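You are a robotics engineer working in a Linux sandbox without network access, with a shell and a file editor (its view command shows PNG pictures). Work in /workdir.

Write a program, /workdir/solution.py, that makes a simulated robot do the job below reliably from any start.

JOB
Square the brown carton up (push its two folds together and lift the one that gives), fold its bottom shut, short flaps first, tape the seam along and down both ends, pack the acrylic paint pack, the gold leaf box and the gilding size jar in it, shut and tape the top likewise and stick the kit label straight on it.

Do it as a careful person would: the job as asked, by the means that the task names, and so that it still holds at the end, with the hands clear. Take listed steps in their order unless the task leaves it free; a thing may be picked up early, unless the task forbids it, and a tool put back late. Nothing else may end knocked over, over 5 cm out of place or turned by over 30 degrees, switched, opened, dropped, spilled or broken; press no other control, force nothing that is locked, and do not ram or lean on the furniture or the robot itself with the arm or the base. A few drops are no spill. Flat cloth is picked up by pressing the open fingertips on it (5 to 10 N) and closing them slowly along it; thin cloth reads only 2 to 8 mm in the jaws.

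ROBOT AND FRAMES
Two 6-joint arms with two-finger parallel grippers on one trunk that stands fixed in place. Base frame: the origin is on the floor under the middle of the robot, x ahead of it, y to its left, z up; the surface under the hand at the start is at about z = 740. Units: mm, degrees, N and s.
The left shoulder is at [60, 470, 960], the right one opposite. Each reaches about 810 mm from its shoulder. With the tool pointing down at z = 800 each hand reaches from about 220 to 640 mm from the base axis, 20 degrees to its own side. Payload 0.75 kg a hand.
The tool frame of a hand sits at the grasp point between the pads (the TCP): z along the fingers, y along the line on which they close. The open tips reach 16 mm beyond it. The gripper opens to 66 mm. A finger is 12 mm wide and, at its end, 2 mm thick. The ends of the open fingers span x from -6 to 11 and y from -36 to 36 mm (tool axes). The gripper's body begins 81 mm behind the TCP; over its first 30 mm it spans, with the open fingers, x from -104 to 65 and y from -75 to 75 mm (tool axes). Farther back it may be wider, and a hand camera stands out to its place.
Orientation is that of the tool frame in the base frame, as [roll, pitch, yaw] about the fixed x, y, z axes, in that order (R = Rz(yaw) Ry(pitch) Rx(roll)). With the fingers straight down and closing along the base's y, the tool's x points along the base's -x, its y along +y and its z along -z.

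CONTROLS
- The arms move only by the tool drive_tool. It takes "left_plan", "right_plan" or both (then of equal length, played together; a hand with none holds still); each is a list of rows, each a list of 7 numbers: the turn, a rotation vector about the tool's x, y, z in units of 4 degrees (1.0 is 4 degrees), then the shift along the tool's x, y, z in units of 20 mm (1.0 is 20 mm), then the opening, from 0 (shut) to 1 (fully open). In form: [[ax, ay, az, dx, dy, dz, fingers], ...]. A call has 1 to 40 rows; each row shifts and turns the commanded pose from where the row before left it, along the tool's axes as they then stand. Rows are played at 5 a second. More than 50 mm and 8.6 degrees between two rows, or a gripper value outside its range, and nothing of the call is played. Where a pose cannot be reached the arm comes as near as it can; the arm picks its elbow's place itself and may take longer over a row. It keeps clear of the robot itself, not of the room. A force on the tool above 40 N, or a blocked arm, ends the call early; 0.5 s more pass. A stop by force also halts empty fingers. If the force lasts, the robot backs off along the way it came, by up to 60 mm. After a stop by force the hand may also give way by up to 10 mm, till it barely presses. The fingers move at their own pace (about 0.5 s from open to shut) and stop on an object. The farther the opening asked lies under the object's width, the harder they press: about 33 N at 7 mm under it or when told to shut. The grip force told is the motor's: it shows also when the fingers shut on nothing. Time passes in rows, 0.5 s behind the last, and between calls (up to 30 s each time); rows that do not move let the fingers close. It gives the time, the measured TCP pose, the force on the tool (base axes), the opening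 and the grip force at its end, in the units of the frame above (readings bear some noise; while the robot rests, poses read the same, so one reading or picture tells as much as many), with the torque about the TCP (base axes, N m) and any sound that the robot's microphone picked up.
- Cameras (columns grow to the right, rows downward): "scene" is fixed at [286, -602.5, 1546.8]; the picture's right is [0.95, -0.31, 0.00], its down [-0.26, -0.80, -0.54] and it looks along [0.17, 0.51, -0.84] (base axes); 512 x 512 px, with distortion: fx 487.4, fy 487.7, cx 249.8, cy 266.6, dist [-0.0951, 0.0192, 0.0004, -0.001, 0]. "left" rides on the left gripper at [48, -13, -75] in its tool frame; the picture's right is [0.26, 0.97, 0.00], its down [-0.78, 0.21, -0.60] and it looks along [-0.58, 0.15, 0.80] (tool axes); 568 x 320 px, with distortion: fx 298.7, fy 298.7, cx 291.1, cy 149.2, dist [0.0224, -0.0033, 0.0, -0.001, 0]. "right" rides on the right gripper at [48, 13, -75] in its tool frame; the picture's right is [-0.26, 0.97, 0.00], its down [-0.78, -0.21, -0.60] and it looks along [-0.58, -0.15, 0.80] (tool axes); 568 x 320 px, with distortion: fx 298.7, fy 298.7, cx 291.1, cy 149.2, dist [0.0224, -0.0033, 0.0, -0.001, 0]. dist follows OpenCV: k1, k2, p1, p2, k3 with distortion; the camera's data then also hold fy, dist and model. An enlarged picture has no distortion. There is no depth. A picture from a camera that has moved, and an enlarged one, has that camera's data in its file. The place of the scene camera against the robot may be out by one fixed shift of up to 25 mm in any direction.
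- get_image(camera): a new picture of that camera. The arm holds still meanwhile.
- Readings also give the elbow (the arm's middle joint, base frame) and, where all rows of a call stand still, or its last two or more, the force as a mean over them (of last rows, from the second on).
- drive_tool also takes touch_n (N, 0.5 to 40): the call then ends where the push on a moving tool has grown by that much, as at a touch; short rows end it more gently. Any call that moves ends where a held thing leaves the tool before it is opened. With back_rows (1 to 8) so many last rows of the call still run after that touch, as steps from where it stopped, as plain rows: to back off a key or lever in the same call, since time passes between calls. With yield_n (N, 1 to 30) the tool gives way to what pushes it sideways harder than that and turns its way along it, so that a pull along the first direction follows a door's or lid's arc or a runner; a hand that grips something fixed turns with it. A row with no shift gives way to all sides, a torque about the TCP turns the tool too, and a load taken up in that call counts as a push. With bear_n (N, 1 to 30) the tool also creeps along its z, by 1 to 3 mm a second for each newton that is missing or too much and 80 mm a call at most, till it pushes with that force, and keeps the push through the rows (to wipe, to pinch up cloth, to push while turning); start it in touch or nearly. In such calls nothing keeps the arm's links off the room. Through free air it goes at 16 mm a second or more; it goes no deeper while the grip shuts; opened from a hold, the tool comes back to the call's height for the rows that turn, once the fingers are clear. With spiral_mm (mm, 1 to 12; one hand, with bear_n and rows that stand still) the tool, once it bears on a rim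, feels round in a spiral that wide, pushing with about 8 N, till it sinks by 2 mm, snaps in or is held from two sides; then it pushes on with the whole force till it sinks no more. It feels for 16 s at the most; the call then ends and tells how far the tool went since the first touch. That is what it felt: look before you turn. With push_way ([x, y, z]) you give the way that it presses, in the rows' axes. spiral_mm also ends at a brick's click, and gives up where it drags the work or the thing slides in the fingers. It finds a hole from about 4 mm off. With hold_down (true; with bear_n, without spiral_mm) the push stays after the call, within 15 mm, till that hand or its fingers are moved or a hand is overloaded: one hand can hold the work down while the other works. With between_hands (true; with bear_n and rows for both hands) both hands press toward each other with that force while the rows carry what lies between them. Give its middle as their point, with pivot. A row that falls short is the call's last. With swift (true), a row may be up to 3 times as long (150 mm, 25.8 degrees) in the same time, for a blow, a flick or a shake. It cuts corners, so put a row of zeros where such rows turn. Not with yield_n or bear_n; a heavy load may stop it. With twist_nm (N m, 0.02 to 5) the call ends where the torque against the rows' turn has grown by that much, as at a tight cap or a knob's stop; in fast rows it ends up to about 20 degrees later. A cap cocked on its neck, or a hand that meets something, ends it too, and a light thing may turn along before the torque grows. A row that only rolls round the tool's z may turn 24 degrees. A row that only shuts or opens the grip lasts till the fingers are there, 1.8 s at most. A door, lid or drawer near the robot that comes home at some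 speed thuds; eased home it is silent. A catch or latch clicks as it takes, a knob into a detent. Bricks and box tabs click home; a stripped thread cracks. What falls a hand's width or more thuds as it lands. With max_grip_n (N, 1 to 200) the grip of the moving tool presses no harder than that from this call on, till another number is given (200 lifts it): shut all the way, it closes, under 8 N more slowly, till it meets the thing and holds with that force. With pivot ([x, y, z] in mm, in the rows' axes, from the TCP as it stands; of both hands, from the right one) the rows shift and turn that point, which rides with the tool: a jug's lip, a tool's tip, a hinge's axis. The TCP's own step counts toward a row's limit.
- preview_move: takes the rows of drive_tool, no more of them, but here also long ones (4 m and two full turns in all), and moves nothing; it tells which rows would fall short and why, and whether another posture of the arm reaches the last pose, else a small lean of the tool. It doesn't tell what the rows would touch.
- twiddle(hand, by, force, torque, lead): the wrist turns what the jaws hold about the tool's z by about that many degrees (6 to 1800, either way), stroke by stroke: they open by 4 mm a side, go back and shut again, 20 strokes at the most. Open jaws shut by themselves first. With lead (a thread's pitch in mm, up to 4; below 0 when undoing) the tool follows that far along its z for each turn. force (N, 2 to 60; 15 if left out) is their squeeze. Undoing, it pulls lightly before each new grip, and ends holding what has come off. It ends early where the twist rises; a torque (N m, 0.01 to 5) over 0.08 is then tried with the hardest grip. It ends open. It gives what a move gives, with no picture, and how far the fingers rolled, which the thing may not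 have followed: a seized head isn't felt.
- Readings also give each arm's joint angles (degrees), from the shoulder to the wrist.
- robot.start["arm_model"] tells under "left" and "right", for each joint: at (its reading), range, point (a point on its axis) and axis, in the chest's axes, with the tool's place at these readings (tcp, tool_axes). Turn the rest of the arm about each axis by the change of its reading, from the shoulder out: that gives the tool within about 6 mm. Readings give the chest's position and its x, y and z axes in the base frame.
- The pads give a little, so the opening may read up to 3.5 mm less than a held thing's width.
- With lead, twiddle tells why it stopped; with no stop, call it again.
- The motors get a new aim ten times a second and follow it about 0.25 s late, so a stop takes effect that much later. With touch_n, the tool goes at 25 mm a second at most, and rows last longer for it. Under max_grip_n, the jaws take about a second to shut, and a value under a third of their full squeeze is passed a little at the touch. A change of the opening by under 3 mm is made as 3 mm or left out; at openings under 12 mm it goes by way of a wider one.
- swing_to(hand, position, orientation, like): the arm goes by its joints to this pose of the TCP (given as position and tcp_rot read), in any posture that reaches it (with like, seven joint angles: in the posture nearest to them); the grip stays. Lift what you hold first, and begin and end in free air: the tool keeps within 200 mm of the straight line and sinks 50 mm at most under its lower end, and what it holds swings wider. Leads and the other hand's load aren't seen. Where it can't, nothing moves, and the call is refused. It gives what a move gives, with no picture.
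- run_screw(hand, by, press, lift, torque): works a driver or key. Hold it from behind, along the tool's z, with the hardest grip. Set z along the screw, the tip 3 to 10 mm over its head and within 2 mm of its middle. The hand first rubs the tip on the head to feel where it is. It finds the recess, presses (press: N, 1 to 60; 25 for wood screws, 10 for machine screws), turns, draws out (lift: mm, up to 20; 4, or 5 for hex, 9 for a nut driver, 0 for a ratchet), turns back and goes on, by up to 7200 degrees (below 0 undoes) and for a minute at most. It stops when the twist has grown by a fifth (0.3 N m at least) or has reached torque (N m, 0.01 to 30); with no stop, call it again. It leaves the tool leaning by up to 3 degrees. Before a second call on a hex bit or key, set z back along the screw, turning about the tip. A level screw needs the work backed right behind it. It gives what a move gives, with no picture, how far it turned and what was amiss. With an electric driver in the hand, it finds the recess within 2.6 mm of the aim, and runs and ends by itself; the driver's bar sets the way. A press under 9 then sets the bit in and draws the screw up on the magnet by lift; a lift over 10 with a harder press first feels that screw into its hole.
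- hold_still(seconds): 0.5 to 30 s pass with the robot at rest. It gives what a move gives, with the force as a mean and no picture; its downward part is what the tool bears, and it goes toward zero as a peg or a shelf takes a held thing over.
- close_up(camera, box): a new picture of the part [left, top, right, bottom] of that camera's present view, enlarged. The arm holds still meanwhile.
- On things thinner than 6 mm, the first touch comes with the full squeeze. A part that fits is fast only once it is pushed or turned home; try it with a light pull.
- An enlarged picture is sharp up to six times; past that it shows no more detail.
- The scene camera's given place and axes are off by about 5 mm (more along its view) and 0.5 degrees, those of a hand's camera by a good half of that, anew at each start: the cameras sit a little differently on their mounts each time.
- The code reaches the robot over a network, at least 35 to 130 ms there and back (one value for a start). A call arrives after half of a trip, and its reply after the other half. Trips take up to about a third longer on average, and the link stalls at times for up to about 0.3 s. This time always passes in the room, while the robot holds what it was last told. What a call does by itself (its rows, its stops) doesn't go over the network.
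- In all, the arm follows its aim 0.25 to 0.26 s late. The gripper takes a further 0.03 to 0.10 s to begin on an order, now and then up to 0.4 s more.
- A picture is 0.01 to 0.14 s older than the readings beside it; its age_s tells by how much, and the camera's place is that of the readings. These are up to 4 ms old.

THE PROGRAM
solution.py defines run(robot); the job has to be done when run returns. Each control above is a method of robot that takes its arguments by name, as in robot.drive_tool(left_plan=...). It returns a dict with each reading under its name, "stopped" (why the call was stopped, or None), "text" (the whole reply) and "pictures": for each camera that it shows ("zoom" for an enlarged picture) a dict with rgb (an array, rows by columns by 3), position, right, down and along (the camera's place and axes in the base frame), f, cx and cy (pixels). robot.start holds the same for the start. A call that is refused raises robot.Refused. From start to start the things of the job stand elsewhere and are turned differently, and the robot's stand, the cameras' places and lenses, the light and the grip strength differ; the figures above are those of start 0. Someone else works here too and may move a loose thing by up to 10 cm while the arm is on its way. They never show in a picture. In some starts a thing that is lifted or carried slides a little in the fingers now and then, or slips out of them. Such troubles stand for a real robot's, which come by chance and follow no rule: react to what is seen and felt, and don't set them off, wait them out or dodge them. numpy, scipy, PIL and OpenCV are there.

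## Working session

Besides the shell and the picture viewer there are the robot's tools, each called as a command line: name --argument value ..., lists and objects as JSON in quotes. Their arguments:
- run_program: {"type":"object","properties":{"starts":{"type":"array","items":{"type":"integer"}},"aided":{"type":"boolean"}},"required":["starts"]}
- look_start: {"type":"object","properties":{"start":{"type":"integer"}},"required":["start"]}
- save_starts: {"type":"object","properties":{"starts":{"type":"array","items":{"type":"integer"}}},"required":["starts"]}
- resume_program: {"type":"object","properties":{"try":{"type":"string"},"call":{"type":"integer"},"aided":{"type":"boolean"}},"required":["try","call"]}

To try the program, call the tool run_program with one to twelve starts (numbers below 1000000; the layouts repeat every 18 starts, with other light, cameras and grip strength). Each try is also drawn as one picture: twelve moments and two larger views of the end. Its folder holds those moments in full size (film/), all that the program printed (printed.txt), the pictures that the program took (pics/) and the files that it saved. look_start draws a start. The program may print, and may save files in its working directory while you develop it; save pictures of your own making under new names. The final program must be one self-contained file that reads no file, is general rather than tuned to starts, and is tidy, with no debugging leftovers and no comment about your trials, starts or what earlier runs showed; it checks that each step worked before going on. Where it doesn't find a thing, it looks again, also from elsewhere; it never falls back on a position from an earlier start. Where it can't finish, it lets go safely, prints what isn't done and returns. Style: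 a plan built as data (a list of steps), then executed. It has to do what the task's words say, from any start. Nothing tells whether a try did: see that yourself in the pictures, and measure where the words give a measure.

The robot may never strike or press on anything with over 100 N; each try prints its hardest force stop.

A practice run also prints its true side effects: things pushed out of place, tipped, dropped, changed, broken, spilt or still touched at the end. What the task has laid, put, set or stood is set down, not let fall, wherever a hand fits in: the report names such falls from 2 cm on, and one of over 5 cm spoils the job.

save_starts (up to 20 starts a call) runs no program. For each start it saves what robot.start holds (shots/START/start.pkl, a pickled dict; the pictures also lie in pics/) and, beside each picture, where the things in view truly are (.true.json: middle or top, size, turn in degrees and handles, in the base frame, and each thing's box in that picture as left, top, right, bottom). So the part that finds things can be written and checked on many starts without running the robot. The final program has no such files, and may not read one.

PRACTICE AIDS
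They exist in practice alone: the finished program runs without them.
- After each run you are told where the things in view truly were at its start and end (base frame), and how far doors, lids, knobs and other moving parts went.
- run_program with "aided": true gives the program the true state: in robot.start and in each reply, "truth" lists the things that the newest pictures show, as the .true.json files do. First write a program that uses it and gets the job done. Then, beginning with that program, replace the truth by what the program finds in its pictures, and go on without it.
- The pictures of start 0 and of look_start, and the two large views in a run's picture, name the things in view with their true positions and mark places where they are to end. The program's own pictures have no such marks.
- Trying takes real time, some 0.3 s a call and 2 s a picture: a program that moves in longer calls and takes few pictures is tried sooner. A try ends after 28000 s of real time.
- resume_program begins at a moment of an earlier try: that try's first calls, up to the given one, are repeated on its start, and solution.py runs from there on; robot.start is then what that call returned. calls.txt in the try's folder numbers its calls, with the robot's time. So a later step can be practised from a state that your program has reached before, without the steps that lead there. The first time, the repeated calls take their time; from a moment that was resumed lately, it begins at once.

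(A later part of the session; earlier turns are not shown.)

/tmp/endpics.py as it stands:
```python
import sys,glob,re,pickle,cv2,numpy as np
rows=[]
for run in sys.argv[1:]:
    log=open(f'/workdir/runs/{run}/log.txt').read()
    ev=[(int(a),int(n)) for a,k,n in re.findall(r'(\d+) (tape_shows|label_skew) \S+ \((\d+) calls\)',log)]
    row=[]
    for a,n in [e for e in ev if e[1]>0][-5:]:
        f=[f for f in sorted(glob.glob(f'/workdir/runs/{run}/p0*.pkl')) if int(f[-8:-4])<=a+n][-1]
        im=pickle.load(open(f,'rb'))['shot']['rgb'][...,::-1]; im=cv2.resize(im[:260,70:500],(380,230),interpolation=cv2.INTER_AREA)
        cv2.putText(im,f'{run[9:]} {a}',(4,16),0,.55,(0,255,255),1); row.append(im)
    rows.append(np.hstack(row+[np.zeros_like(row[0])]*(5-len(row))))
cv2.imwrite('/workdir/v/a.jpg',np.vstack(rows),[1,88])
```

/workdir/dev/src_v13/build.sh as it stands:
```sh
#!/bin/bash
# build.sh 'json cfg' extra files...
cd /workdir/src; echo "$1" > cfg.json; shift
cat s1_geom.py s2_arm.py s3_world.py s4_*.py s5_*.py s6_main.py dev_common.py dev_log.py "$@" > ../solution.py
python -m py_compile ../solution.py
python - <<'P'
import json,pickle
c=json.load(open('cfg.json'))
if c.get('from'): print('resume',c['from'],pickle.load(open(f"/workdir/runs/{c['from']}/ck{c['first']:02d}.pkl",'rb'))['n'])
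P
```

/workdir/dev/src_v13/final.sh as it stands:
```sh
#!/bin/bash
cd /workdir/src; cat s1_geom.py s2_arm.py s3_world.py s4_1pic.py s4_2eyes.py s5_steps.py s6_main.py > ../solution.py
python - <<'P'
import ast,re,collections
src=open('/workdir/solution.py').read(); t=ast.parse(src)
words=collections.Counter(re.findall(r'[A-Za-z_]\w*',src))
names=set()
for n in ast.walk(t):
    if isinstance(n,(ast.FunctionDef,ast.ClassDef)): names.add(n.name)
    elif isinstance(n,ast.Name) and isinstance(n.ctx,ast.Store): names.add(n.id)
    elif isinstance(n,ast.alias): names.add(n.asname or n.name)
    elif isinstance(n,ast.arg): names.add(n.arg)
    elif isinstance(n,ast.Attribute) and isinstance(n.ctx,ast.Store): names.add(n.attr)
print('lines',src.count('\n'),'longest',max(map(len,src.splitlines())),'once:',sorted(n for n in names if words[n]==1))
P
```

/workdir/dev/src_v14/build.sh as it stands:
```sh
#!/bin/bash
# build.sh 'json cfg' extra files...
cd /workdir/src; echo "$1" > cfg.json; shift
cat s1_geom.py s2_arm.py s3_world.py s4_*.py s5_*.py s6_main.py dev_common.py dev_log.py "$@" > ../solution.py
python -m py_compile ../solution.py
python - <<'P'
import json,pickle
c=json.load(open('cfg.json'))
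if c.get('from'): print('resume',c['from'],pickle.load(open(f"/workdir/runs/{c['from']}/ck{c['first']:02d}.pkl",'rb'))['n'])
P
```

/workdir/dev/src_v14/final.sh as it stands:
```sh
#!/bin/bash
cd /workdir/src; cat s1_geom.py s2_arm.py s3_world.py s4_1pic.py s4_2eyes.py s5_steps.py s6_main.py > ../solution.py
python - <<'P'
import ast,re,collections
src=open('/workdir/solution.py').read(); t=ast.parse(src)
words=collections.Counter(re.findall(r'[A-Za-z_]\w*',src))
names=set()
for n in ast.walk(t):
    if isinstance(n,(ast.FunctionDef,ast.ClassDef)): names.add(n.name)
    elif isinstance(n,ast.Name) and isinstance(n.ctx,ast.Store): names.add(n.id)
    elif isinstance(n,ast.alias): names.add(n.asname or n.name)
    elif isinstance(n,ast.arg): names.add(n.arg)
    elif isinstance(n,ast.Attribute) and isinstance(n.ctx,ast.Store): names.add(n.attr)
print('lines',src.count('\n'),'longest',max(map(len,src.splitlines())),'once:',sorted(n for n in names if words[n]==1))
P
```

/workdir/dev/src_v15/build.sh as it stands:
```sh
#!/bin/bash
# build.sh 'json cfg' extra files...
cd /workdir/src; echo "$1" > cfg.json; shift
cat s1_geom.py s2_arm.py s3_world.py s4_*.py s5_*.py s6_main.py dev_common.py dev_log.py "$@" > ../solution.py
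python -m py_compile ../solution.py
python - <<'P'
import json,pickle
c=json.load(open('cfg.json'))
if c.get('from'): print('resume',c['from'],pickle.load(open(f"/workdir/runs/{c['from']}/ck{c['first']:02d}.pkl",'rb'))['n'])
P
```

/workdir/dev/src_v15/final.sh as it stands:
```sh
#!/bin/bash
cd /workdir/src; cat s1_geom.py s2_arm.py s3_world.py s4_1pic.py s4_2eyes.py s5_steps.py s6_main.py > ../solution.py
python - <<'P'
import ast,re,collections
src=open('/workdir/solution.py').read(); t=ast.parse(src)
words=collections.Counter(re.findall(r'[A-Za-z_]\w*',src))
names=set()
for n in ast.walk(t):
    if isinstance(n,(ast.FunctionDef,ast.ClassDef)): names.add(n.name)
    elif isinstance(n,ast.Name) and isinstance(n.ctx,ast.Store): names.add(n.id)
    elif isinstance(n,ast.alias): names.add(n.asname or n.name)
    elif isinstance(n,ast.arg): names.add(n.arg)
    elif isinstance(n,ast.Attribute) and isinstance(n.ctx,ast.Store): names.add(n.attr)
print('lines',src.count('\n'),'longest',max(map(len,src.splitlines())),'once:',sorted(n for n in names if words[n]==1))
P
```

```bash
cd /workdir/src; export OMP_NUM_THREADS=1 OPENBLAS_NUM_THREADS=1; ./final.sh; cp ../solution.py ../dev/final_v4.py; cp -r ../src ../dev/src_v16; ./build.sh '{"rec":1,"setbacks":12}'
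```

```text
lines 3031 longest 118 once: ['__getitem__']
```

run_program --starts '[4026,4027,4028,4029,4030,4031,4032,4033,4034,4035,4036,4037]'

```text
start 4026: the program ran to its end; ended at 1745 s after 869 calls; force stops 0; side effects: none; picture: runs/121_start4026/film.png
truly, at the start (base frame, mm): brown carton middle [460.0, -175.0, 742.0], turned -90.0 degrees; acrylic paint pack middle [579.0, 152.0, 754.0], turned -165.0 degrees; brown carton inside top [415.0, -175.0, 818.0], turned -90.0 degrees; gold leaf box middle [447.0, 45.0, 756.0], turned -19.0 degrees; gilding size jar middle [299.0, 116.0, 760.0], turned -87.0 degrees; kit label middle [555.0, 40.0, 815.0], turned -90.0 degrees; brown carton back bottom flap middle [371.0, -325.0, 751.0], turned to 0.0 degrees (shut 90.0, open 0.0); brown carton front bottom flap middle [371.0, -175.0, 742.0], turned to 0.0 degrees (shut 90.0, open 0.0); brown carton left bottom flap middle [375.0, -145.0, 748.0], turned to 0.0 degrees (shut 90.0, open 0.0); brown carton right bottom flap middle [375.0, -355.0, 744.0], turned to -0.0 degrees (shut 90.0, open 0.0); brown carton back wall middle [460.0, -325.0, 751.0], turned to 178.0 degrees (shut 90.0, open 0.0); brown carton left wall middle [460.0, -145.0, 748.0], turned to 2.0 degrees (shut 90.0, open 0.0); label feeder middle [581.0, 40.0, 777.0], turned -90.0 degrees; brown carton right wall middle [460.0, -355.0, 744.0], turned to 2.0 degrees (shut 90.0, open 0.0); brown carton left top flap middle [545.0, -145.0, 748.0], turned to 0.0 degrees (shut 90.0, open 0.0); brown carton back top flap middle [549.0, -325.0, 751.0], turned to 0.0 degrees (shut 90.0, open 0.0)
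truly, at the end (base frame, mm): brown carton middle [433.0, -126.0, 792.0], turned -59.0 degrees; kit label middle [336.0, -182.0, 845.0], turned -150.0 degrees
truly, parts that move: brown carton back bottom flap turns from 90 (shut) to 0 (open) degrees: 0 at the start, 0 to 90.3 on the way, 90 at the end; brown carton front bottom flap turns from 90 (shut) to 0 (open) degrees: 0 at the start, -0.4 to 90.3 on the way, 90 at the end; brown carton left bottom flap turns from 90 (shut) to 0 (open) degrees: 0 at the start, 0 to 122.3 on the way, 89.7 at the end; brown carton right bottom flap turns from 90 (shut) to 0 (open) degrees: -0 at the start, -0 to 126.6 on the way, 89.7 at the end; brown carton back wall turns from 90 (shut) to 0 (open) degrees: 178 at the start, 46.9 to 178 on the way, 92.4 at the end; brown carton left wall turns from 90 (shut) to 0 (open) degrees: 2 at the start, 2 to 133.1 on the way, 87.6 at the end; brown carton right wall turns from 90 (shut) to 0 (open) degrees: 2 at the start, 2 to 133.1 on the way, 87.6 at the end; brown carton left top flap turns from 90 (shut) to 0 (open) degrees: 0 at the start, -61.6 to 118 on the way, 89.9 at the end
Setback at 'tape the top': a move was stopped: stopped in row 6 (right hand): the held thing left the tool; the commanded pose is now the measured one

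start 4027: the program ran to its end; ended at 1616 s after 770 calls; force stops 0; side effects: none; picture: runs/121_start4027/film.png
truly, at the start (base frame, mm): brown carton middle [410.0, -125.0, 742.0], turned -90.0 degrees; acrylic paint pack middle [320.0, 199.0, 754.0], turned 149.0 degrees; brown carton inside top [365.0, -125.0, 818.0], turned -90.0 degrees; gold leaf box middle [301.0, 39.0, 756.0], turned 50.0 degrees; gilding size jar middle [423.0, 211.0, 760.0], turned 166.0 degrees; kit label middle [505.0, 90.0, 815.0], turned -90.0 degrees; brown carton left bottom flap middle [325.0, -95.0, 748.0], turned to 0.0 degrees (shut 90.0, open 0.0); brown carton front bottom flap middle [321.0, -125.0, 742.0], turned to 0.0 degrees (shut 90.0, open 0.0); brown carton left wall middle [410.0, -95.0, 748.0], turned to 2.0 degrees (shut 90.0, open 0.0); brown carton back bottom flap middle [321.0, -275.0, 751.0], turned to 0.0 degrees (shut 90.0, open 0.0); brown carton back wall middle [410.0, -275.0, 751.0], turned to 178.0 degrees (shut 90.0, open 0.0); brown carton right bottom flap middle [325.0, -305.0, 744.0], turned to -0.0 degrees (shut 90.0, open 0.0); brown carton right wall middle [410.0, -305.0, 744.0], turned to 2.0 degrees (shut 90.0, open 0.0); brown carton left top flap middle [495.0, -95.0, 748.0], turned to 0.0 degrees (shut 90.0, open 0.0); brown carton front top flap middle [499.0, -125.0, 742.0], turned to 0.0 degrees (shut 90.0, open 0.0); brown carton back top flap middle [499.0, -275.0, 751.0], turned to 0.0 degrees (shut 90.0, open 0.0)
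truly, at the end (base frame, mm): brown carton middle [434.0, -120.0, 792.0], turned -57.0 degrees; kit label middle [352.0, -181.0, 845.0], turned -146.0 degrees; brown carton right top flap middle [407.0, -223.0, 839.0], turned to 89.9 degrees (shut 90.0, open 0.0); brown carton back top flap middle [340.0, -188.0, 843.0], turned to 90.2 degrees (shut 90.0, open 0.0); brown carton right wall middle [429.0, -254.0, 792.0], turned to 87.5 degrees (shut 90.0, open 0.0); red tape gun middle [442.0, -519.0, 769.0], turned 9.0 degrees; brown carton front top flap middle [402.0, -140.0, 843.0], turned to 90.2 degrees (shut 90.0, open 0.0); brown carton back wall middle [308.0, -208.0, 792.0], turned to 92.5 degrees (shut 90.0, open 0.0); brown carton left top flap middle [335.0, -106.0, 839.0], turned to 89.9 degrees (shut 90.0, open 0.0)
truly, parts that move: brown carton left bottom flap turns from 90 (shut) to 0 (open) degrees: 0 at the start, 0 to 118.9 on the way, 89.7 at the end; brown carton front bottom flap turns from 90 (shut) to 0 (open) degrees: 0 at the start, -0.3 to 90.3 on the way, 90 at the end; brown carton left wall turns from 90 (shut) to 0 (open) degrees: 2 at the start, 2 to 133 on the way, 87.5 at the end; brown carton back bottom flap turns from 90 (shut) to 0 (open) degrees: 0 at the start, -0.2 to 90.3 on the way, 90 at the end; brown carton back wall turns from 90 (shut) to 0 (open) degrees: 178 at the start, 47 to 178 on the way, 92.5 at the end; brown carton right bottom flap turns from 90 (shut) to 0 (open) degrees: -0 at the start, -0 to 125.7 on the way, 89.7 at the end; brown carton right wall turns from 90 (shut) to 0 (open) degrees: 2 at the start, 2 to 133 on the way, 87.5 at the end; brown carton left top flap turns from 90 (shut) to 0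 (open) degrees: 0 at the start, -59.9 to 113 on the way, 89.9 at the end

start 4028: the program ran to its end; ended at 1668 s after 788 calls; force stops 0; side effects: none; picture: runs/121_start4028/film.png
truly, at the start (base frame, mm): brown carton middle [390.0, -251.0, 742.0], turned -95.0 degrees; acrylic paint pack middle [460.0, -21.0, 754.0], turned 67.0 degrees; brown carton inside top [345.0, -247.0, 818.0], turned -95.0 degrees; gold leaf box middle [324.0, 27.0, 756.0], turned 105.0 degrees; gilding size jar middle [377.0, 176.0, 760.0], turned -17.0 degrees; kit label middle [579.0, -43.0, 815.0], turned -94.0 degrees; brown carton back top flap middle [467.0, -407.0, 751.0], turned to 0.0 degrees (shut 90.0, open 0.0); brown carton back wall middle [378.0, -400.0, 751.0], turned to 178.0 degrees (shut 90.0, open 0.0); brown carton front top flap middle [478.0, -258.0, 742.0], turned to 0.0 degrees (shut 90.0, open 0.0); brown carton left top flap middle [477.0, -227.0, 748.0], turned to 0.0 degrees (shut 90.0, open 0.0); brown carton back bottom flap middle [289.0, -393.0, 751.0], turned to 0.0 degrees (shut 90.0, open 0.0); brown carton left wall middle [392.0, -221.0, 748.0], turned to 2.0 degrees (shut 90.0, open 0.0); label feeder middle [605.0, -45.0, 777.0], turned -94.0 degrees; brown carton front bottom flap middle [301.0, -244.0, 742.0], turned to 0.0 degrees (shut 90.0, open 0.0); brown carton left bottom flap middle [308.0, -214.0, 748.0], turned to 0.0 degrees (shut 90.0, open 0.0); red tape gun middle [523.0, -616.0, 769.0], turned -1.0 degrees
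truly, at the end (base frame, mm): brown carton middle [433.0, -117.0, 792.0], turned -58.0 degrees; kit label middle [343.0, -174.0, 845.0], turned -148.0 degrees; red tape gun middle [529.0, -620.0, 769.0], turned -2.0 degrees
truly, parts that move: brown carton back top flap turns from 90 (shut) to 0 (open) degrees: 0 at the start, -63.5 to 90.3 on the way, 90.2 at the end; brown carton back wall turns from 90 (shut) to 0 (open) degrees: 178 at the start, 47 to 178 on the way, 92.4 at the end; brown carton front top flap turns from 90 (shut) to 0 (open) degrees: 0 at the start, -61.5 to 90.3 on the way, 90.3 at the end; brown carton left top flap turns from 90 (shut) to 0 (open) degrees: 0 at the start, -60.9 to 119.8 on the way, 90 at the end; brown carton back bottom flap turns from 90 (shut) to 0 (open) degrees: 0 at the start, -1.4 to 90.3 on the way, 90 at the end; brown carton left wall turns from 90 (shut) to 0 (open) degrees: 2 at the start, 2 to 133 on the way, 87.6 at the end; brown carton front bottom flap turns from 90 (shut) to 0 (open) degrees: 0 at the start, -0.1 to 90.3 on the way, 90 at the end; brown carton left bottom flap turns from 90 (shut) to 0 (open) degrees: 0 at the start, 0 to 119.9 on the way, 89.7 at the end

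start 4029: the program ran to its end; ended at 1582 s after 784 calls; force stops 0; side effects: none; picture: runs/121_start4029/film.png
truly, at the start (base frame, mm): brown carton middle [460.0, -175.0, 742.0], turned -90.0 degrees; acrylic paint pack middle [411.0, 192.0, 754.0], turned -115.0 degrees; brown carton inside top [415.0, -175.0, 818.0], turned -90.0 degrees; gold leaf box middle [341.0, 61.0, 756.0], turned 150.0 degrees; gilding size jar middle [450.0, 48.0, 760.0], turned -143.0 degrees; kit label middle [555.0, 40.0, 815.0], turned -90.0 degrees; brown carton left bottom flap middle [375.0, -145.0, 748.0], turned to 0.0 degrees (shut 90.0, open 0.0); brown carton front bottom flap middle [371.0, -175.0, 742.0], turned to 0.0 degrees (shut 90.0, open 0.0); brown carton left wall middle [460.0, -145.0, 748.0], turned to 2.0 degrees (shut 90.0, open 0.0); brown carton back bottom flap middle [371.0, -325.0, 751.0], turned to 0.0 degrees (shut 90.0, open 0.0); brown carton back wall middle [460.0, -325.0, 751.0], turned to 178.0 degrees (shut 90.0, open 0.0); brown carton left top flap middle [545.0, -145.0, 748.0], turned to 0.0 degrees (shut 90.0, open 0.0); brown carton front top flap middle [549.0, -175.0, 742.0], turned to 0.0 degrees (shut 90.0, open 0.0); label feeder middle [581.0, 40.0, 777.0], turned -90.0 degrees; brown carton back top flap middle [549.0, -325.0, 751.0], turned to 0.0 degrees (shut 90.0, open 0.0); red tape gun middle [474.0, -566.0, 769.0], turned 10.0 degrees
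truly, at the end (base frame, mm): brown carton middle [430.0, -113.0, 792.0], turned -57.0 degrees; kit label middle [340.0, -172.0, 845.0], turned -147.0 degrees; red tape gun middle [487.0, -569.0, 769.0], turned 9.0 degrees
truly, parts that move: brown carton left bottom flap turns from 90 (shut) to 0 (open) degrees: 0 at the start, 0 to 119.8 on the way, 89.7 at the end; brown carton front bottom flap turns from 90 (shut) to 0 (open) degrees: 0 at the start, -0.1 to 90.3 on the way, 90 at the end; brown carton left wall turns from 90 (shut) to 0 (open) degrees: 2 at the start, 2 to 135 on the way, 87.5 at the end; brown carton back bottom flap turns from 90 (shut) to 0 (open) degrees: 0 at the start, 0 to 90.3 on the way, 90 at the end; brown carton back wall turns from 90 (shut) to 0 (open) degrees: 178 at the start, 45 to 178 on the way, 92.5 at the end; brown carton left top flap turns from 90 (shut) to 0 (open) degrees: 0 at the start, -59 to 124.5 on the way, 89.9 at the end; brown carton front top flap turns from 90 (shut) to 0 (open) degrees: 0 at the start, -60.7 to 90.3 on the way, 90.2 at the end; brown carton back top flap turns from 90 (shut) to 0 (open) degrees: 0 at the start, -63.8 to 90.3 on the way, 90.2 at the end

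start 4030: the program ran to its end; ended at 1524 s after 735 calls; force stops 0; side effects: none; picture: runs/121_start4030/film.png
truly, at the start (base frame, mm): brown carton middle [423.0, -57.0, 742.0], turned -72.0 degrees; acrylic paint pack middle [334.0, 288.0, 754.0], turned -101.0 degrees; brown carton inside top [381.0, -70.0, 818.0], turned -72.0 degrees; gold leaf box middle [499.0, 299.0, 756.0], turned 47.0 degrees; gilding size jar middle [429.0, 180.0, 760.0], turned 35.0 degrees; kit label middle [573.0, 135.0, 815.0], turned -72.0 degrees; brown carton left bottom flap middle [333.0, -54.0, 748.0], turned to 0.0 degrees (shut 90.0, open 0.0); brown carton front bottom flap middle [339.0, -84.0, 742.0], turned to 0.0 degrees (shut 90.0, open 0.0); brown carton left wall middle [414.0, -28.0, 748.0], turned to 2.0 degrees (shut 90.0, open 0.0); brown carton back bottom flap middle [385.0, -227.0, 751.0], turned to 0.0 degrees (shut 90.0, open 0.0); brown carton back wall middle [469.0, -199.0, 751.0], turned to 178.0 degrees (shut 90.0, open 0.0); brown carton left top flap middle [495.0, -2.0, 748.0], turned to 0.0 degrees (shut 90.0, open 0.0); brown carton front top flap middle [508.0, -29.0, 742.0], turned to 0.0 degrees (shut 90.0, open 0.0); brown carton back top flap middle [554.0, -172.0, 751.0], turned to 0.0 degrees (shut 90.0, open 0.0); label feeder middle [598.0, 143.0, 777.0], turned -72.0 degrees
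truly, at the end (base frame, mm): brown carton middle [433.0, -115.0, 792.0], turned -58.0 degrees; kit label middle [345.0, -179.0, 845.0], turned -147.0 degrees; brown carton right top flap middle [405.0, -217.0, 839.0], turned to 89.9 degrees (shut 90.0, open 0.0); brown carton back top flap middle [339.0, -182.0, 843.0], turned to 90.2 degrees (shut 90.0, open 0.0); brown carton right wall middle [427.0, -249.0, 792.0], turned to 87.4 degrees (shut 90.0, open 0.0); red tape gun middle [487.0, -461.0, 769.0], turned 12.0 degrees; brown carton front top flap middle [401.0, -135.0, 843.0], turned to 90.2 degrees (shut 90.0, open 0.0); brown carton back wall middle [307.0, -202.0, 792.0], turned to 92.6 degrees (shut 90.0, open 0.0); brown carton left top flap middle [335.0, -100.0, 839.0], turned to 89.9 degrees (shut 90.0, open 0.0)
truly, parts that move: brown carton left bottom flap turns from 90 (shut) to 0 (open) degrees: 0 at the start, 0 to 118.6 on the way, 89.7 at the end; brown carton front bottom flap turns from 90 (shut) to 0 (open) degrees: 0 at the start, 0 to 90.3 on the way, 90 at the end; brown carton left wall turns from 90 (shut) to 0 (open) degrees: 2 at the start, 2 to 133.1 on the way, 87.4 at the end; brown carton back bottom flap turns from 90 (shut) to 0 (open) degrees: 0 at the start, 0 to 90.3 on the way, 90 at the end; brown carton back wall turns from 90 (shut) to 0 (open) degrees: 178 at the start, 46.9 to 178 on the way, 92.6 at the end; brown carton left top flap turns from 90 (shut) to 0 (open) degrees: 0 at the start, -60.1 to 116.7 on the way, 89.9 at the end; brown carton front top flap turns from 90 (shut) to 0 (open) degrees: 0 at the start, -60.2 to 90.3 on the way, 90.2 at the end; brown carton back top flap turns from 90 (shut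) to 0 (open) degrees: 0 at the start, -61.3 to 90.3 on the way, 90.2 at the end

start 4031: the program ran to its end; ended at 1648 s after 753 calls; force stops 0; side effects: none; picture: runs/121_start4031/film.png
truly, at the start (base frame, mm): acrylic paint pack middle [490.0, 272.0, 754.0], turned -168.0 degrees; brown carton inside top [302.0, -123.0, 818.0], turned -66.0 degrees; gold leaf box middle [292.0, 84.0, 756.0], turned -106.0 degrees; gilding size jar middle [425.0, 126.0, 760.0], turned -41.0 degrees; kit label middle [535.0, 144.0, 815.0], turned -100.0 degrees; brown carton left wall middle [331.0, -77.0, 748.0], turned to 2.0 degrees (shut 90.0, open 0.0); brown carton left bottom flap middle [253.0, -112.0, 748.0], turned to 0.0 degrees (shut 90.0, open 0.0); brown carton front bottom flap middle [262.0, -141.0, 742.0], turned to 0.0 degrees (shut 90.0, open 0.0); brown carton back wall middle [405.0, -241.0, 751.0], turned to 178.0 degrees (shut 90.0, open 0.0); brown carton left top flap middle [408.0, -42.0, 748.0], turned to 0.0 degrees (shut 90.0, open 0.0); brown carton back bottom flap middle [324.0, -278.0, 751.0], turned to 0.0 degrees (shut 90.0, open 0.0); brown carton front top flap middle [424.0, -68.0, 742.0], turned to 0.0 degrees (shut 90.0, open 0.0); label feeder middle [560.0, 140.0, 777.0], turned -100.0 degrees; brown carton right wall middle [418.0, -269.0, 744.0], turned to 2.0 degrees (shut 90.0, open 0.0); brown carton back top flap middle [486.0, -204.0, 751.0], turned to 0.0 degrees (shut 90.0, open 0.0); brown carton right bottom flap middle [340.0, -304.0, 744.0], turned to -0.0 degrees (shut 90.0, open 0.0)
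truly, at the end (base frame, mm): brown carton middle [432.0, -115.0, 792.0], turned -57.0 degrees; kit label middle [343.0, -177.0, 845.0], turned -147.0 degrees; red tape gun middle [458.0, -487.0, 769.0], turned 8.0 degrees; brown carton right top flap middle [407.0, -217.0, 839.0], turned to 89.9 degrees (shut 90.0, open 0.0); brown carton right wall middle [428.0, -248.0, 792.0], turned to 88.7 degrees (shut 90.0, open 0.0); brown carton back top flap middle [338.0, -182.0, 843.0], turned to 90.2 degrees (shut 90.0, open 0.0); brown carton back wall middle [306.0, -203.0, 792.0], turned to 91.3 degrees (shut 90.0, open 0.0)
truly, parts that move: brown carton left wall turns from 90 (shut) to 0 (open) degrees: 2 at the start, 2 to 133.6 on the way, 88.7 at the end; brown carton left bottom flap turns from 90 (shut) to 0 (open) degrees: 0 at the start, 0 to 121.5 on the way, 89.7 at the end; brown carton front bottom flap turns from 90 (shut) to 0 (open) degrees: 0 at the start, 0 to 90.3 on the way, 90 at the end; brown carton back wall turns from 90 (shut) to 0 (open) degrees: 178 at the start, 46.4 to 178 on the way, 91.3 at the end; brown carton left top flap turns from 90 (shut) to 0 (open) degrees: 0 at the start, -60.5 to 113.6 on the way, 89.9 at the end; brown carton back bottom flap turns from 90 (shut) to 0 (open) degrees: 0 at the start, -0.1 to 90.3 on the way, 90 at the end; brown carton front top flap turns from 90 (shut) to 0 (open) degrees: 0 at the start, -62.3 to 90.3 on the way, 90.2 at the end; brown carton right wall turns from 90 (shut) to 0 (open) degrees: 2 at the start, 2 to 133.6 on the way, 88.7 at the end

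start 4032: the program ran to its end; ended at 1740 s after 869 calls; force stops 0; side effects: none; picture: runs/121_start4032/film.png
truly, at the start (base frame, mm): brown carton middle [408.0, -153.0, 742.0], turned -72.0 degrees; acrylic paint pack middle [326.0, 235.0, 754.0], turned -7.0 degrees; brown carton inside top [366.0, -167.0, 818.0], turned -72.0 degrees; gold leaf box middle [314.0, 109.0, 756.0], turned 82.0 degrees; gilding size jar middle [406.0, 82.0, 760.0], turned -163.0 degrees; kit label middle [539.0, 113.0, 815.0], turned -102.0 degrees; brown carton left bottom flap middle [318.0, -151.0, 748.0], turned to 0.0 degrees (shut 90.0, open 0.0); brown carton front bottom flap middle [324.0, -181.0, 742.0], turned to 0.0 degrees (shut 90.0, open 0.0); brown carton left wall middle [399.0, -125.0, 748.0], turned to 2.0 degrees (shut 90.0, open 0.0); brown carton back bottom flap middle [370.0, -323.0, 751.0], turned to 0.0 degrees (shut 90.0, open 0.0); brown carton back wall middle [455.0, -296.0, 751.0], turned to 178.0 degrees (shut 90.0, open 0.0); brown carton right bottom flap middle [383.0, -351.0, 744.0], turned to -0.0 degrees (shut 90.0, open 0.0); brown carton right wall middle [464.0, -325.0, 744.0], turned to 2.0 degrees (shut 90.0, open 0.0); brown carton left top flap middle [480.0, -98.0, 748.0], turned to 0.0 degrees (shut 90.0, open 0.0); brown carton front top flap middle [493.0, -126.0, 742.0], turned to 0.0 degrees (shut 90.0, open 0.0); label feeder middle [564.0, 108.0, 777.0], turned -102.0 degrees
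truly, at the end (base frame, mm): brown carton middle [432.0, -114.0, 792.0], turned -56.0 degrees; kit label middle [346.0, -177.0, 845.0], turned -146.0 degrees; brown carton right top flap middle [407.0, -218.0, 839.0], turned to 89.9 degrees (shut 90.0, open 0.0); brown carton back top flap middle [339.0, -184.0, 843.0], turned to 90.2 degrees (shut 90.0, open 0.0); brown carton right wall middle [429.0, -249.0, 792.0], turned to 87.5 degrees (shut 90.0, open 0.0); brown carton front top flap middle [400.0, -136.0, 843.0], turned to 90.2 degrees (shut 90.0, open 0.0); red tape gun middle [465.0, -556.0, 769.0], turned 32.0 degrees; brown carton back wall middle [308.0, -205.0, 792.0], turned to 92.5 degrees (shut 90.0, open 0.0); brown carton left top flap middle [333.0, -102.0, 839.0], turned to 89.9 degrees (shut 90.0, open 0.0)
truly, parts that move: brown carton left bottom flap turns from 90 (shut) to 0 (open) degrees: 0 at the start, 0 to 123.2 on the way, 89.7 at the end; brown carton front bottom flap turns from 90 (shut) to 0 (open) degrees: 0 at the start, 0 to 90.3 on the way, 90 at the end; brown carton left wall turns from 90 (shut) to 0 (open) degrees: 2 at the start, 2 to 133.3 on the way, 87.5 at the end; brown carton back bottom flap turns from 90 (shut) to 0 (open) degrees: 0 at the start, -0.1 to 90.3 on the way, 90 at the end; brown carton back wall turns from 90 (shut) to 0 (open) degrees: 178 at the start, 46.7 to 178 on the way, 92.5 at the end; brown carton right bottom flap turns from 90 (shut) to 0 (open) degrees: -0 at the start, -0 to 125.7 on the way, 89.7 at the end; brown carton right wall turns from 90 (shut) to 0 (open) degrees: 2 at the start, 2 to 133.3 on the way, 87.5 at the end; brown carton left top flap turns from 90 (shut)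 to 0 (open) degrees: 0 at the start, -60.8 to 120.9 on the way, 89.9 at the end
Setback at 'tape the bottom': a move was stopped: stopped in row 17 (right hand): the held thing left the tool; the commanded pose is now the measured one

start 4033: the program ran to its end; ended at 1644 s after 788 calls; force stops 0; side effects: none; picture: runs/121_start4033/film.png
truly, at the start (base frame, mm): acrylic paint pack middle [425.0, 234.0, 754.0], turned 60.0 degrees; brown carton inside top [492.0, -138.0, 818.0], turned -95.0 degrees; gold leaf box middle [480.0, 83.0, 756.0], turned 150.0 degrees; gilding size jar middle [600.0, 207.0, 760.0], turned 169.0 degrees; kit label middle [646.0, 70.0, 815.0], turned -104.0 degrees; brown carton left bottom flap middle [455.0, -104.0, 748.0], turned to 0.0 degrees (shut 90.0, open 0.0); label feeder middle [671.0, 64.0, 777.0], turned -104.0 degrees; brown carton front bottom flap middle [448.0, -134.0, 742.0], turned to 0.0 degrees (shut 90.0, open 0.0); brown carton back bottom flap middle [434.0, -283.0, 751.0], turned to 0.0 degrees (shut 90.0, open 0.0); brown carton left wall middle [540.0, -112.0, 748.0], turned to 2.0 degrees (shut 90.0, open 0.0); brown carton right bottom flap middle [435.0, -314.0, 744.0], turned to -0.0 degrees (shut 90.0, open 0.0)
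truly, at the end (base frame, mm): brown carton middle [449.0, -122.0, 792.0], turned -58.0 degrees; kit label middle [357.0, -181.0, 845.0], turned -149.0 degrees; brown carton right top flap middle [421.0, -225.0, 839.0], turned to 89.9 degrees (shut 90.0, open 0.0); brown carton back top flap middle [355.0, -189.0, 843.0], turned to 90.2 degrees (shut 90.0, open 0.0); brown carton back wall middle [322.0, -209.0, 792.0], turned to 92.5 degrees (shut 90.0, open 0.0); brown carton right wall middle [442.0, -256.0, 792.0], turned to 87.5 degrees (shut 90.0, open 0.0); brown carton front top flap middle [417.0, -142.0, 843.0], turned to 90.2 degrees (shut 90.0, open 0.0); brown carton left top flap middle [351.0, -106.0, 839.0], turned to 89.9 degrees (shut 90.0, open 0.0); red tape gun middle [551.0, -507.0, 769.0], turned 37.0 degrees; brown carton left wall middle [329.0, -75.0, 792.0], turned to 87.5 degrees (shut 90.0, open 0.0)
truly, parts that move: brown carton left bottom flap turns from 90 (shut) to 0 (open) degrees: 0 at the start, 0 to 119.4 on the way, 89.7 at the end; brown carton front bottom flap turns from 90 (shut) to 0 (open) degrees: 0 at the start, -0.1 to 90.3 on the way, 90 at the end; brown carton back bottom flap turns from 90 (shut) to 0 (open) degrees: 0 at the start, 0 to 90.3 on the way, 90 at the end; brown carton left wall turns from 90 (shut) to 0 (open) degrees: 2 at the start, 2 to 132 on the way, 87.5 at the end; brown carton right bottom flap turns from 90 (shut) to 0 (open) degrees: -0 at the start, -0 to 127.5 on the way, 89.7 at the end; brown carton right wall turns from 90 (shut) to 0 (open) degrees: 2 at the start, 2 to 132 on the way, 87.5 at the end; brown carton back wall turns from 90 (shut) to 0 (open) degrees: 178 at the start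, 48 to 178 on the way, 92.5 at the end; brown carton right top flap turns from 90 (shut) to 0 (open) degrees: -0 at the start, -62.2 to 127.2 on the way, 89.9 at the end
Setback at 'lay it on its side': the hand does not get round the gold leaf box

start 4034: the program ran to its end; ended at 1700 s after 819 calls; force stops 0; side effects: none; picture: runs/121_start4034/film.png
truly, at the start (base frame, mm): brown carton middle [363.0, -90.0, 742.0], turned -73.0 degrees; acrylic paint pack middle [340.0, 203.0, 754.0], turned -18.0 degrees; brown carton inside top [320.0, -102.0, 818.0], turned -73.0 degrees; gold leaf box middle [315.0, 95.0, 756.0], turned 180.0 degrees; gilding size jar middle [337.0, 315.0, 760.0], turned -67.0 degrees; kit label middle [470.0, 132.0, 815.0], turned -104.0 degrees; brown carton left bottom flap middle [273.0, -85.0, 748.0], turned to 0.0 degrees (shut 90.0, open 0.0); brown carton front bottom flap middle [278.0, -115.0, 742.0], turned to 0.0 degrees (shut 90.0, open 0.0); brown carton left wall middle [355.0, -61.0, 748.0], turned to 2.0 degrees (shut 90.0, open 0.0); label feeder middle [495.0, 126.0, 777.0], turned -104.0 degrees; brown carton back bottom flap middle [321.0, -259.0, 751.0], turned to 0.0 degrees (shut 90.0, open 0.0); brown carton left top flap middle [436.0, -37.0, 748.0], turned to 0.0 degrees (shut 90.0, open 0.0); brown carton back wall middle [406.0, -233.0, 751.0], turned to 178.0 degrees (shut 90.0, open 0.0); brown carton front top flap middle [448.0, -64.0, 742.0], turned to 0.0 degrees (shut 90.0, open 0.0); brown carton back top flap middle [491.0, -208.0, 751.0], turned to 0.0 degrees (shut 90.0, open 0.0)
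truly, at the end (base frame, mm): brown carton middle [422.0, -111.0, 792.0], turned -56.0 degrees; kit label middle [335.0, -179.0, 845.0], turned -146.0 degrees; brown carton back top flap middle [331.0, -182.0, 843.0], turned to 90.2 degrees (shut 90.0, open 0.0); brown carton right wall middle [421.0, -246.0, 792.0], turned to 87.5 degrees (shut 90.0, open 0.0); red tape gun middle [482.0, -432.0, 769.0], turned 25.0 degrees; brown carton front top flap middle [391.0, -133.0, 843.0], turned to 90.2 degrees (shut 90.0, open 0.0); brown carton back wall middle [299.0, -203.0, 792.0], turned to 92.5 degrees (shut 90.0, open 0.0); brown carton left top flap middle [323.0, -100.0, 839.0], turned to 89.9 degrees (shut 90.0, open 0.0)
truly, parts that move: brown carton left bottom flap turns from 90 (shut) to 0 (open) degrees: 0 at the start, 0 to 121.7 on the way, 89.7 at the end; brown carton front bottom flap turns from 90 (shut) to 0 (open) degrees: 0 at the start, 0 to 90.3 on the way, 90 at the end; brown carton left wall turns from 90 (shut) to 0 (open) degrees: 2 at the start, 2 to 132.9 on the way, 87.5 at the end; brown carton back bottom flap turns from 90 (shut) to 0 (open) degrees: 0 at the start, -1.2 to 90.3 on the way, 90 at the end; brown carton left top flap turns from 90 (shut) to 0 (open) degrees: 0 at the start, -62.6 to 108.2 on the way, 89.9 at the end; brown carton back wall turns from 90 (shut) to 0 (open) degrees: 178 at the start, 47.1 to 178 on the way, 92.5 at the end; brown carton front top flap turns from 90 (shut) to 0 (open) degrees: 0 at the start, -65.3 to 90.3 on the way, 90.2 at the end; brown carton back top flap turns from 90 (shut) to 0 (open) degrees: 0 at the start, -66.2 to 90.3 on the way, 90.2 at the end
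Setback at 'pack the gilding size jar': a move was stopped: stopped in row 5 (left hand): the held thing left the tool; the commanded pose is now the measured one

start 4035: the program ran to its end; ended at 1611 s after 792 calls; force stops 0; side effects: none; picture: runs/121_start4035/film.png
truly, at the start (base frame, mm): brown carton middle [368.0, -118.0, 742.0], turned -62.0 degrees; acrylic paint pack middle [390.0, 236.0, 754.0], turned -79.0 degrees; brown carton inside top [329.0, -139.0, 818.0], turned -62.0 degrees; gold leaf box middle [362.0, 87.0, 756.0], turned -61.0 degrees; gilding size jar middle [454.0, 45.0, 760.0], turned 97.0 degrees; kit label middle [533.0, 109.0, 815.0], turned -88.0 degrees; brown carton left bottom flap middle [279.0, -132.0, 748.0], turned to 0.0 degrees (shut 90.0, open 0.0); brown carton left wall middle [354.0, -92.0, 748.0], turned to 2.0 degrees (shut 90.0, open 0.0); brown carton front bottom flap middle [290.0, -160.0, 742.0], turned to 0.0 degrees (shut 90.0, open 0.0); brown carton back bottom flap middle [361.0, -292.0, 751.0], turned to 0.0 degrees (shut 90.0, open 0.0); brown carton left top flap middle [428.0, -51.0, 748.0], turned to 0.0 degrees (shut 90.0, open 0.0); brown carton back wall middle [439.0, -250.0, 751.0], turned to 178.0 degrees (shut 90.0, open 0.0); brown carton front top flap middle [446.0, -76.0, 742.0], turned to 0.0 degrees (shut 90.0, open 0.0); label feeder middle [559.0, 110.0, 777.0], turned -88.0 degrees; brown carton back top flap middle [517.0, -208.0, 751.0], turned to 0.0 degrees (shut 90.0, open 0.0); red tape gun middle [432.0, -470.0, 769.0], turned -12.0 degrees
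truly, at the end (base frame, mm): brown carton middle [434.0, -121.0, 792.0], turned -57.0 degrees; kit label middle [347.0, -177.0, 845.0], turned -146.0 degrees; brown carton right top flap middle [408.0, -224.0, 839.0], turned to 89.9 degrees (shut 90.0, open 0.0); brown carton back top flap middle [341.0, -189.0, 843.0], turned to 90.2 degrees (shut 90.0, open 0.0); brown carton right wall middle [430.0, -255.0, 792.0], turned to 87.6 degrees (shut 90.0, open 0.0); red tape gun middle [446.0, -481.0, 769.0], turned -19.0 degrees; brown carton front top flap middle [402.0, -142.0, 843.0], turned to 90.2 degrees (shut 90.0, open 0.0); brown carton back wall middle [309.0, -210.0, 792.0], turned to 92.4 degrees (shut 90.0, open 0.0); brown carton left top flap middle [335.0, -107.0, 839.0], turned to 89.9 degrees (shut 90.0, open 0.0)
truly, parts that move: brown carton left bottom flap turns from 90 (shut) to 0 (open) degrees: 0 at the start, 0 to 125.3 on the way, 89.7 at the end; brown carton left wall turns from 90 (shut) to 0 (open) degrees: 2 at the start, 2 to 132.9 on the way, 87.6 at the end; brown carton front bottom flap turns from 90 (shut) to 0 (open) degrees: 0 at the start, -0.6 to 90.3 on the way, 90 at the end; brown carton back bottom flap turns from 90 (shut) to 0 (open) degrees: 0 at the start, 0 to 90.3 on the way, 90 at the end; brown carton left top flap turns from 90 (shut) to 0 (open) degrees: 0 at the start, -57.9 to 123.9 on the way, 89.9 at the end; brown carton back wall turns from 90 (shut) to 0 (open) degrees: 178 at the start, 47.1 to 178 on the way, 92.4 at the end; brown carton front top flap turns from 90 (shut) to 0 (open) degrees: 0 at the start, -58.5 to 90.3 on the way, 90.2 at the end; brown carton back top flap turns from 90 (shut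) to 0 (open) degrees: 0 at the start, -64.5 to 90.3 on the way, 90.2 at the end
Setback at 'lay the flat carton ready': a move was stopped: stopped in row 6 (left hand): the held thing left the tool; the commanded pose is now the measured one

start 4036: the program ran to its end; ended at 1752 s after 919 calls; force stops 0; side effects: none; picture: runs/121_start4036/film.png
truly, at the start (base frame, mm): acrylic paint pack middle [449.0, 241.0, 754.0], turned -100.0 degrees; brown carton inside top [429.0, -160.0, 818.0], turned -94.0 degrees; gold leaf box middle [330.0, 33.0, 756.0], turned 97.0 degrees; gilding size jar middle [418.0, 95.0, 760.0], turned 103.0 degrees; kit label middle [555.0, 90.0, 815.0], turned -90.0 degrees; brown carton left bottom flap middle [391.0, -127.0, 748.0], turned to 0.0 degrees (shut 90.0, open 0.0); brown carton front bottom flap middle [385.0, -157.0, 742.0], turned to 0.0 degrees (shut 90.0, open 0.0); brown carton back bottom flap middle [375.0, -306.0, 751.0], turned to 0.0 degrees (shut 90.0, open 0.0); brown carton left wall middle [476.0, -133.0, 748.0], turned to 2.0 degrees (shut 90.0, open 0.0); brown carton right bottom flap middle [377.0, -337.0, 744.0], turned to -0.0 degrees (shut 90.0, open 0.0); brown carton back wall middle [464.0, -312.0, 751.0], turned to 178.0 degrees (shut 90.0, open 0.0); brown carton right wall middle [462.0, -343.0, 744.0], turned to 2.0 degrees (shut 90.0, open 0.0); brown carton left top flap middle [561.0, -138.0, 748.0], turned to 0.0 degrees (shut 90.0, open 0.0); brown carton front top flap middle [563.0, -169.0, 742.0], turned to 0.0 degrees (shut 90.0, open 0.0); label feeder middle [581.0, 90.0, 777.0], turned -90.0 degrees; brown carton back top flap middle [553.0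, -318.0, 751.0], turned to 0.0 degrees (shut 90.0, open 0.0)
truly, at the end (base frame, mm): brown carton middle [427.0, -115.0, 792.0], turned -56.0 degrees; kit label middle [343.0, -176.0, 845.0], turned -145.0 degrees; brown carton right top flap middle [401.0, -217.0, 839.0], turned to 89.9 degrees (shut 90.0, open 0.0); brown carton back top flap middle [334.0, -184.0, 843.0], turned to 90.2 degrees (shut 90.0, open 0.0); brown carton right wall middle [424.0, -248.0, 792.0], turned to 87.8 degrees (shut 90.0, open 0.0); red tape gun middle [488.0, -516.0, 769.0], turned 8.0 degrees; brown carton front top flap middle [395.0, -136.0, 843.0], turned to 90.2 degrees (shut 90.0, open 0.0); brown carton back wall middle [302.0, -205.0, 792.0], turned to 92.2 degrees (shut 90.0, open 0.0); brown carton left top flap middle [327.0, -102.0, 839.0], turned to 89.9 degrees (shut 90.0, open 0.0)
truly, parts that move: brown carton left bottom flap turns from 90 (shut) to 0 (open) degrees: 0 at the start, 0 to 121.4 on the way, 89.7 at the end; brown carton front bottom flap turns from 90 (shut) to 0 (open) degrees: 0 at the start, 0 to 90.3 on the way, 90 at the end; brown carton back bottom flap turns from 90 (shut) to 0 (open) degrees: 0 at the start, 0 to 90.3 on the way, 90 at the end; brown carton left wall turns from 90 (shut) to 0 (open) degrees: 2 at the start, 2 to 132.5 on the way, 87.8 at the end; brown carton right bottom flap turns from 90 (shut) to 0 (open) degrees: -0 at the start, -0 to 125.4 on the way, 89.7 at the end; brown carton back wall turns from 90 (shut) to 0 (open) degrees: 178 at the start, 47.5 to 178 on the way, 92.2 at the end; brown carton right wall turns from 90 (shut) to 0 (open) degrees: 2 at the start, 2 to 132.5 on the way, 87.8 at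 the end; brown carton left top flap turns from 90 (shut) to 0 (open) degrees: 0 at the start, -59.5 to 118.8 on the way, 89.9 at the end

start 4037: the program ran to its end; ended at 1594 s after 750 calls; force stops 0; side effects: none; picture: runs/121_start4037/film.png
truly, at the start (base frame, mm): brown carton middle [427.0, -45.0, 742.0], turned -103.0 degrees; acrylic paint pack middle [480.0, 208.0, 754.0], turned 167.0 degrees; brown carton inside top [384.0, -35.0, 818.0], turned -103.0 degrees; gold leaf box middle [347.0, 184.0, 756.0], turned 24.0 degrees; gilding size jar middle [326.0, 301.0, 760.0], turned 150.0 degrees; kit label middle [601.0, 156.0, 815.0], turned -96.0 degrees; brown carton left bottom flap middle [352.0, 4.0, 748.0], turned to 0.0 degrees (shut 90.0, open 0.0); brown carton front bottom flap middle [341.0, -24.0, 742.0], turned to 0.0 degrees (shut 90.0, open 0.0); brown carton left wall middle [434.0, -16.0, 748.0], turned to 2.0 degrees (shut 90.0, open 0.0); brown carton back bottom flap middle [307.0, -170.0, 751.0], turned to 0.0 degrees (shut 90.0, open 0.0); brown carton back wall middle [393.0, -191.0, 751.0], turned to 178.0 degrees (shut 90.0, open 0.0); brown carton left top flap middle [517.0, -35.0, 748.0], turned to 0.0 degrees (shut 90.0, open 0.0); brown carton front top flap middle [514.0, -65.0, 742.0], turned to 0.0 degrees (shut 90.0, open 0.0); brown carton back top flap middle [479.0, -211.0, 751.0], turned to 0.0 degrees (shut 90.0, open 0.0); label feeder middle [627.0, 153.0, 777.0], turned -96.0 degrees; red tape gun middle [527.0, -394.0, 769.0], turned 23.0 degrees
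truly, at the end (base frame, mm): brown carton middle [431.0, -119.0, 792.0], turned -57.0 degrees; kit label middle [343.0, -179.0, 845.0], turned -147.0 degrees; brown carton right top flap middle [404.0, -222.0, 839.0], turned to 89.9 degrees (shut 90.0, open 0.0); brown carton back top flap middle [337.0, -187.0, 843.0], turned to 90.2 degrees (shut 90.0, open 0.0); brown carton right wall middle [426.0, -253.0, 792.0], turned to 87.7 degrees (shut 90.0, open 0.0); red tape gun middle [539.0, -388.0, 769.0], turned 28.0 degrees; brown carton front top flap middle [399.0, -140.0, 843.0], turned to 90.2 degrees (shut 90.0, open 0.0); brown carton back wall middle [305.0, -207.0, 792.0], turned to 92.3 degrees (shut 90.0, open 0.0); brown carton left top flap middle [332.0, -105.0, 839.0], turned to 89.9 degrees (shut 90.0, open 0.0)
truly, parts that move: brown carton left bottom flap turns from 90 (shut) to 0 (open) degrees: 0 at the start, 0 to 118.1 on the way, 89.7 at the end; brown carton front bottom flap turns from 90 (shut) to 0 (open) degrees: 0 at the start, 0 to 90.3 on the way, 90 at the end; brown carton left wall turns from 90 (shut) to 0 (open) degrees: 2 at the start, 2 to 133.6 on the way, 87.7 at the end; brown carton back bottom flap turns from 90 (shut) to 0 (open) degrees: 0 at the start, 0 to 90.3 on the way, 90 at the end; brown carton back wall turns from 90 (shut) to 0 (open) degrees: 178 at the start, 46.4 to 178 on the way, 92.3 at the end; brown carton left top flap turns from 90 (shut) to 0 (open) degrees: 0 at the start, -63.5 to 123.4 on the way, 89.9 at the end; brown carton front top flap turns from 90 (shut) to 0 (open) degrees: 0 at the start, -61 to 90.3 on the way, 90.2 at the end; brown carton back top flap turns from 90 (shut)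 to 0 (open) degrees: 0 at the start, -64.6 to 90.3 on the way, 90.2 at the end
```

```bash
cd /workdir; ls; ls runs | tail -15; export OMP_NUM_THREADS=1 OPENBLAS_NUM_THREADS=1; python /tmp/endpics.py $(cd runs; ls -d 121_*)
```

```text
__pycache__
dev
pics
runs
shots
solution.py
src
start0
v
120_start4023
120_start4024
120_start4025
121_start4026
121_start4027
121_start4028
121_start4029
121_start4030
121_start4031
121_start4032
121_start4033
121_start4034
121_start4035
121_start4036
121_start4037
```

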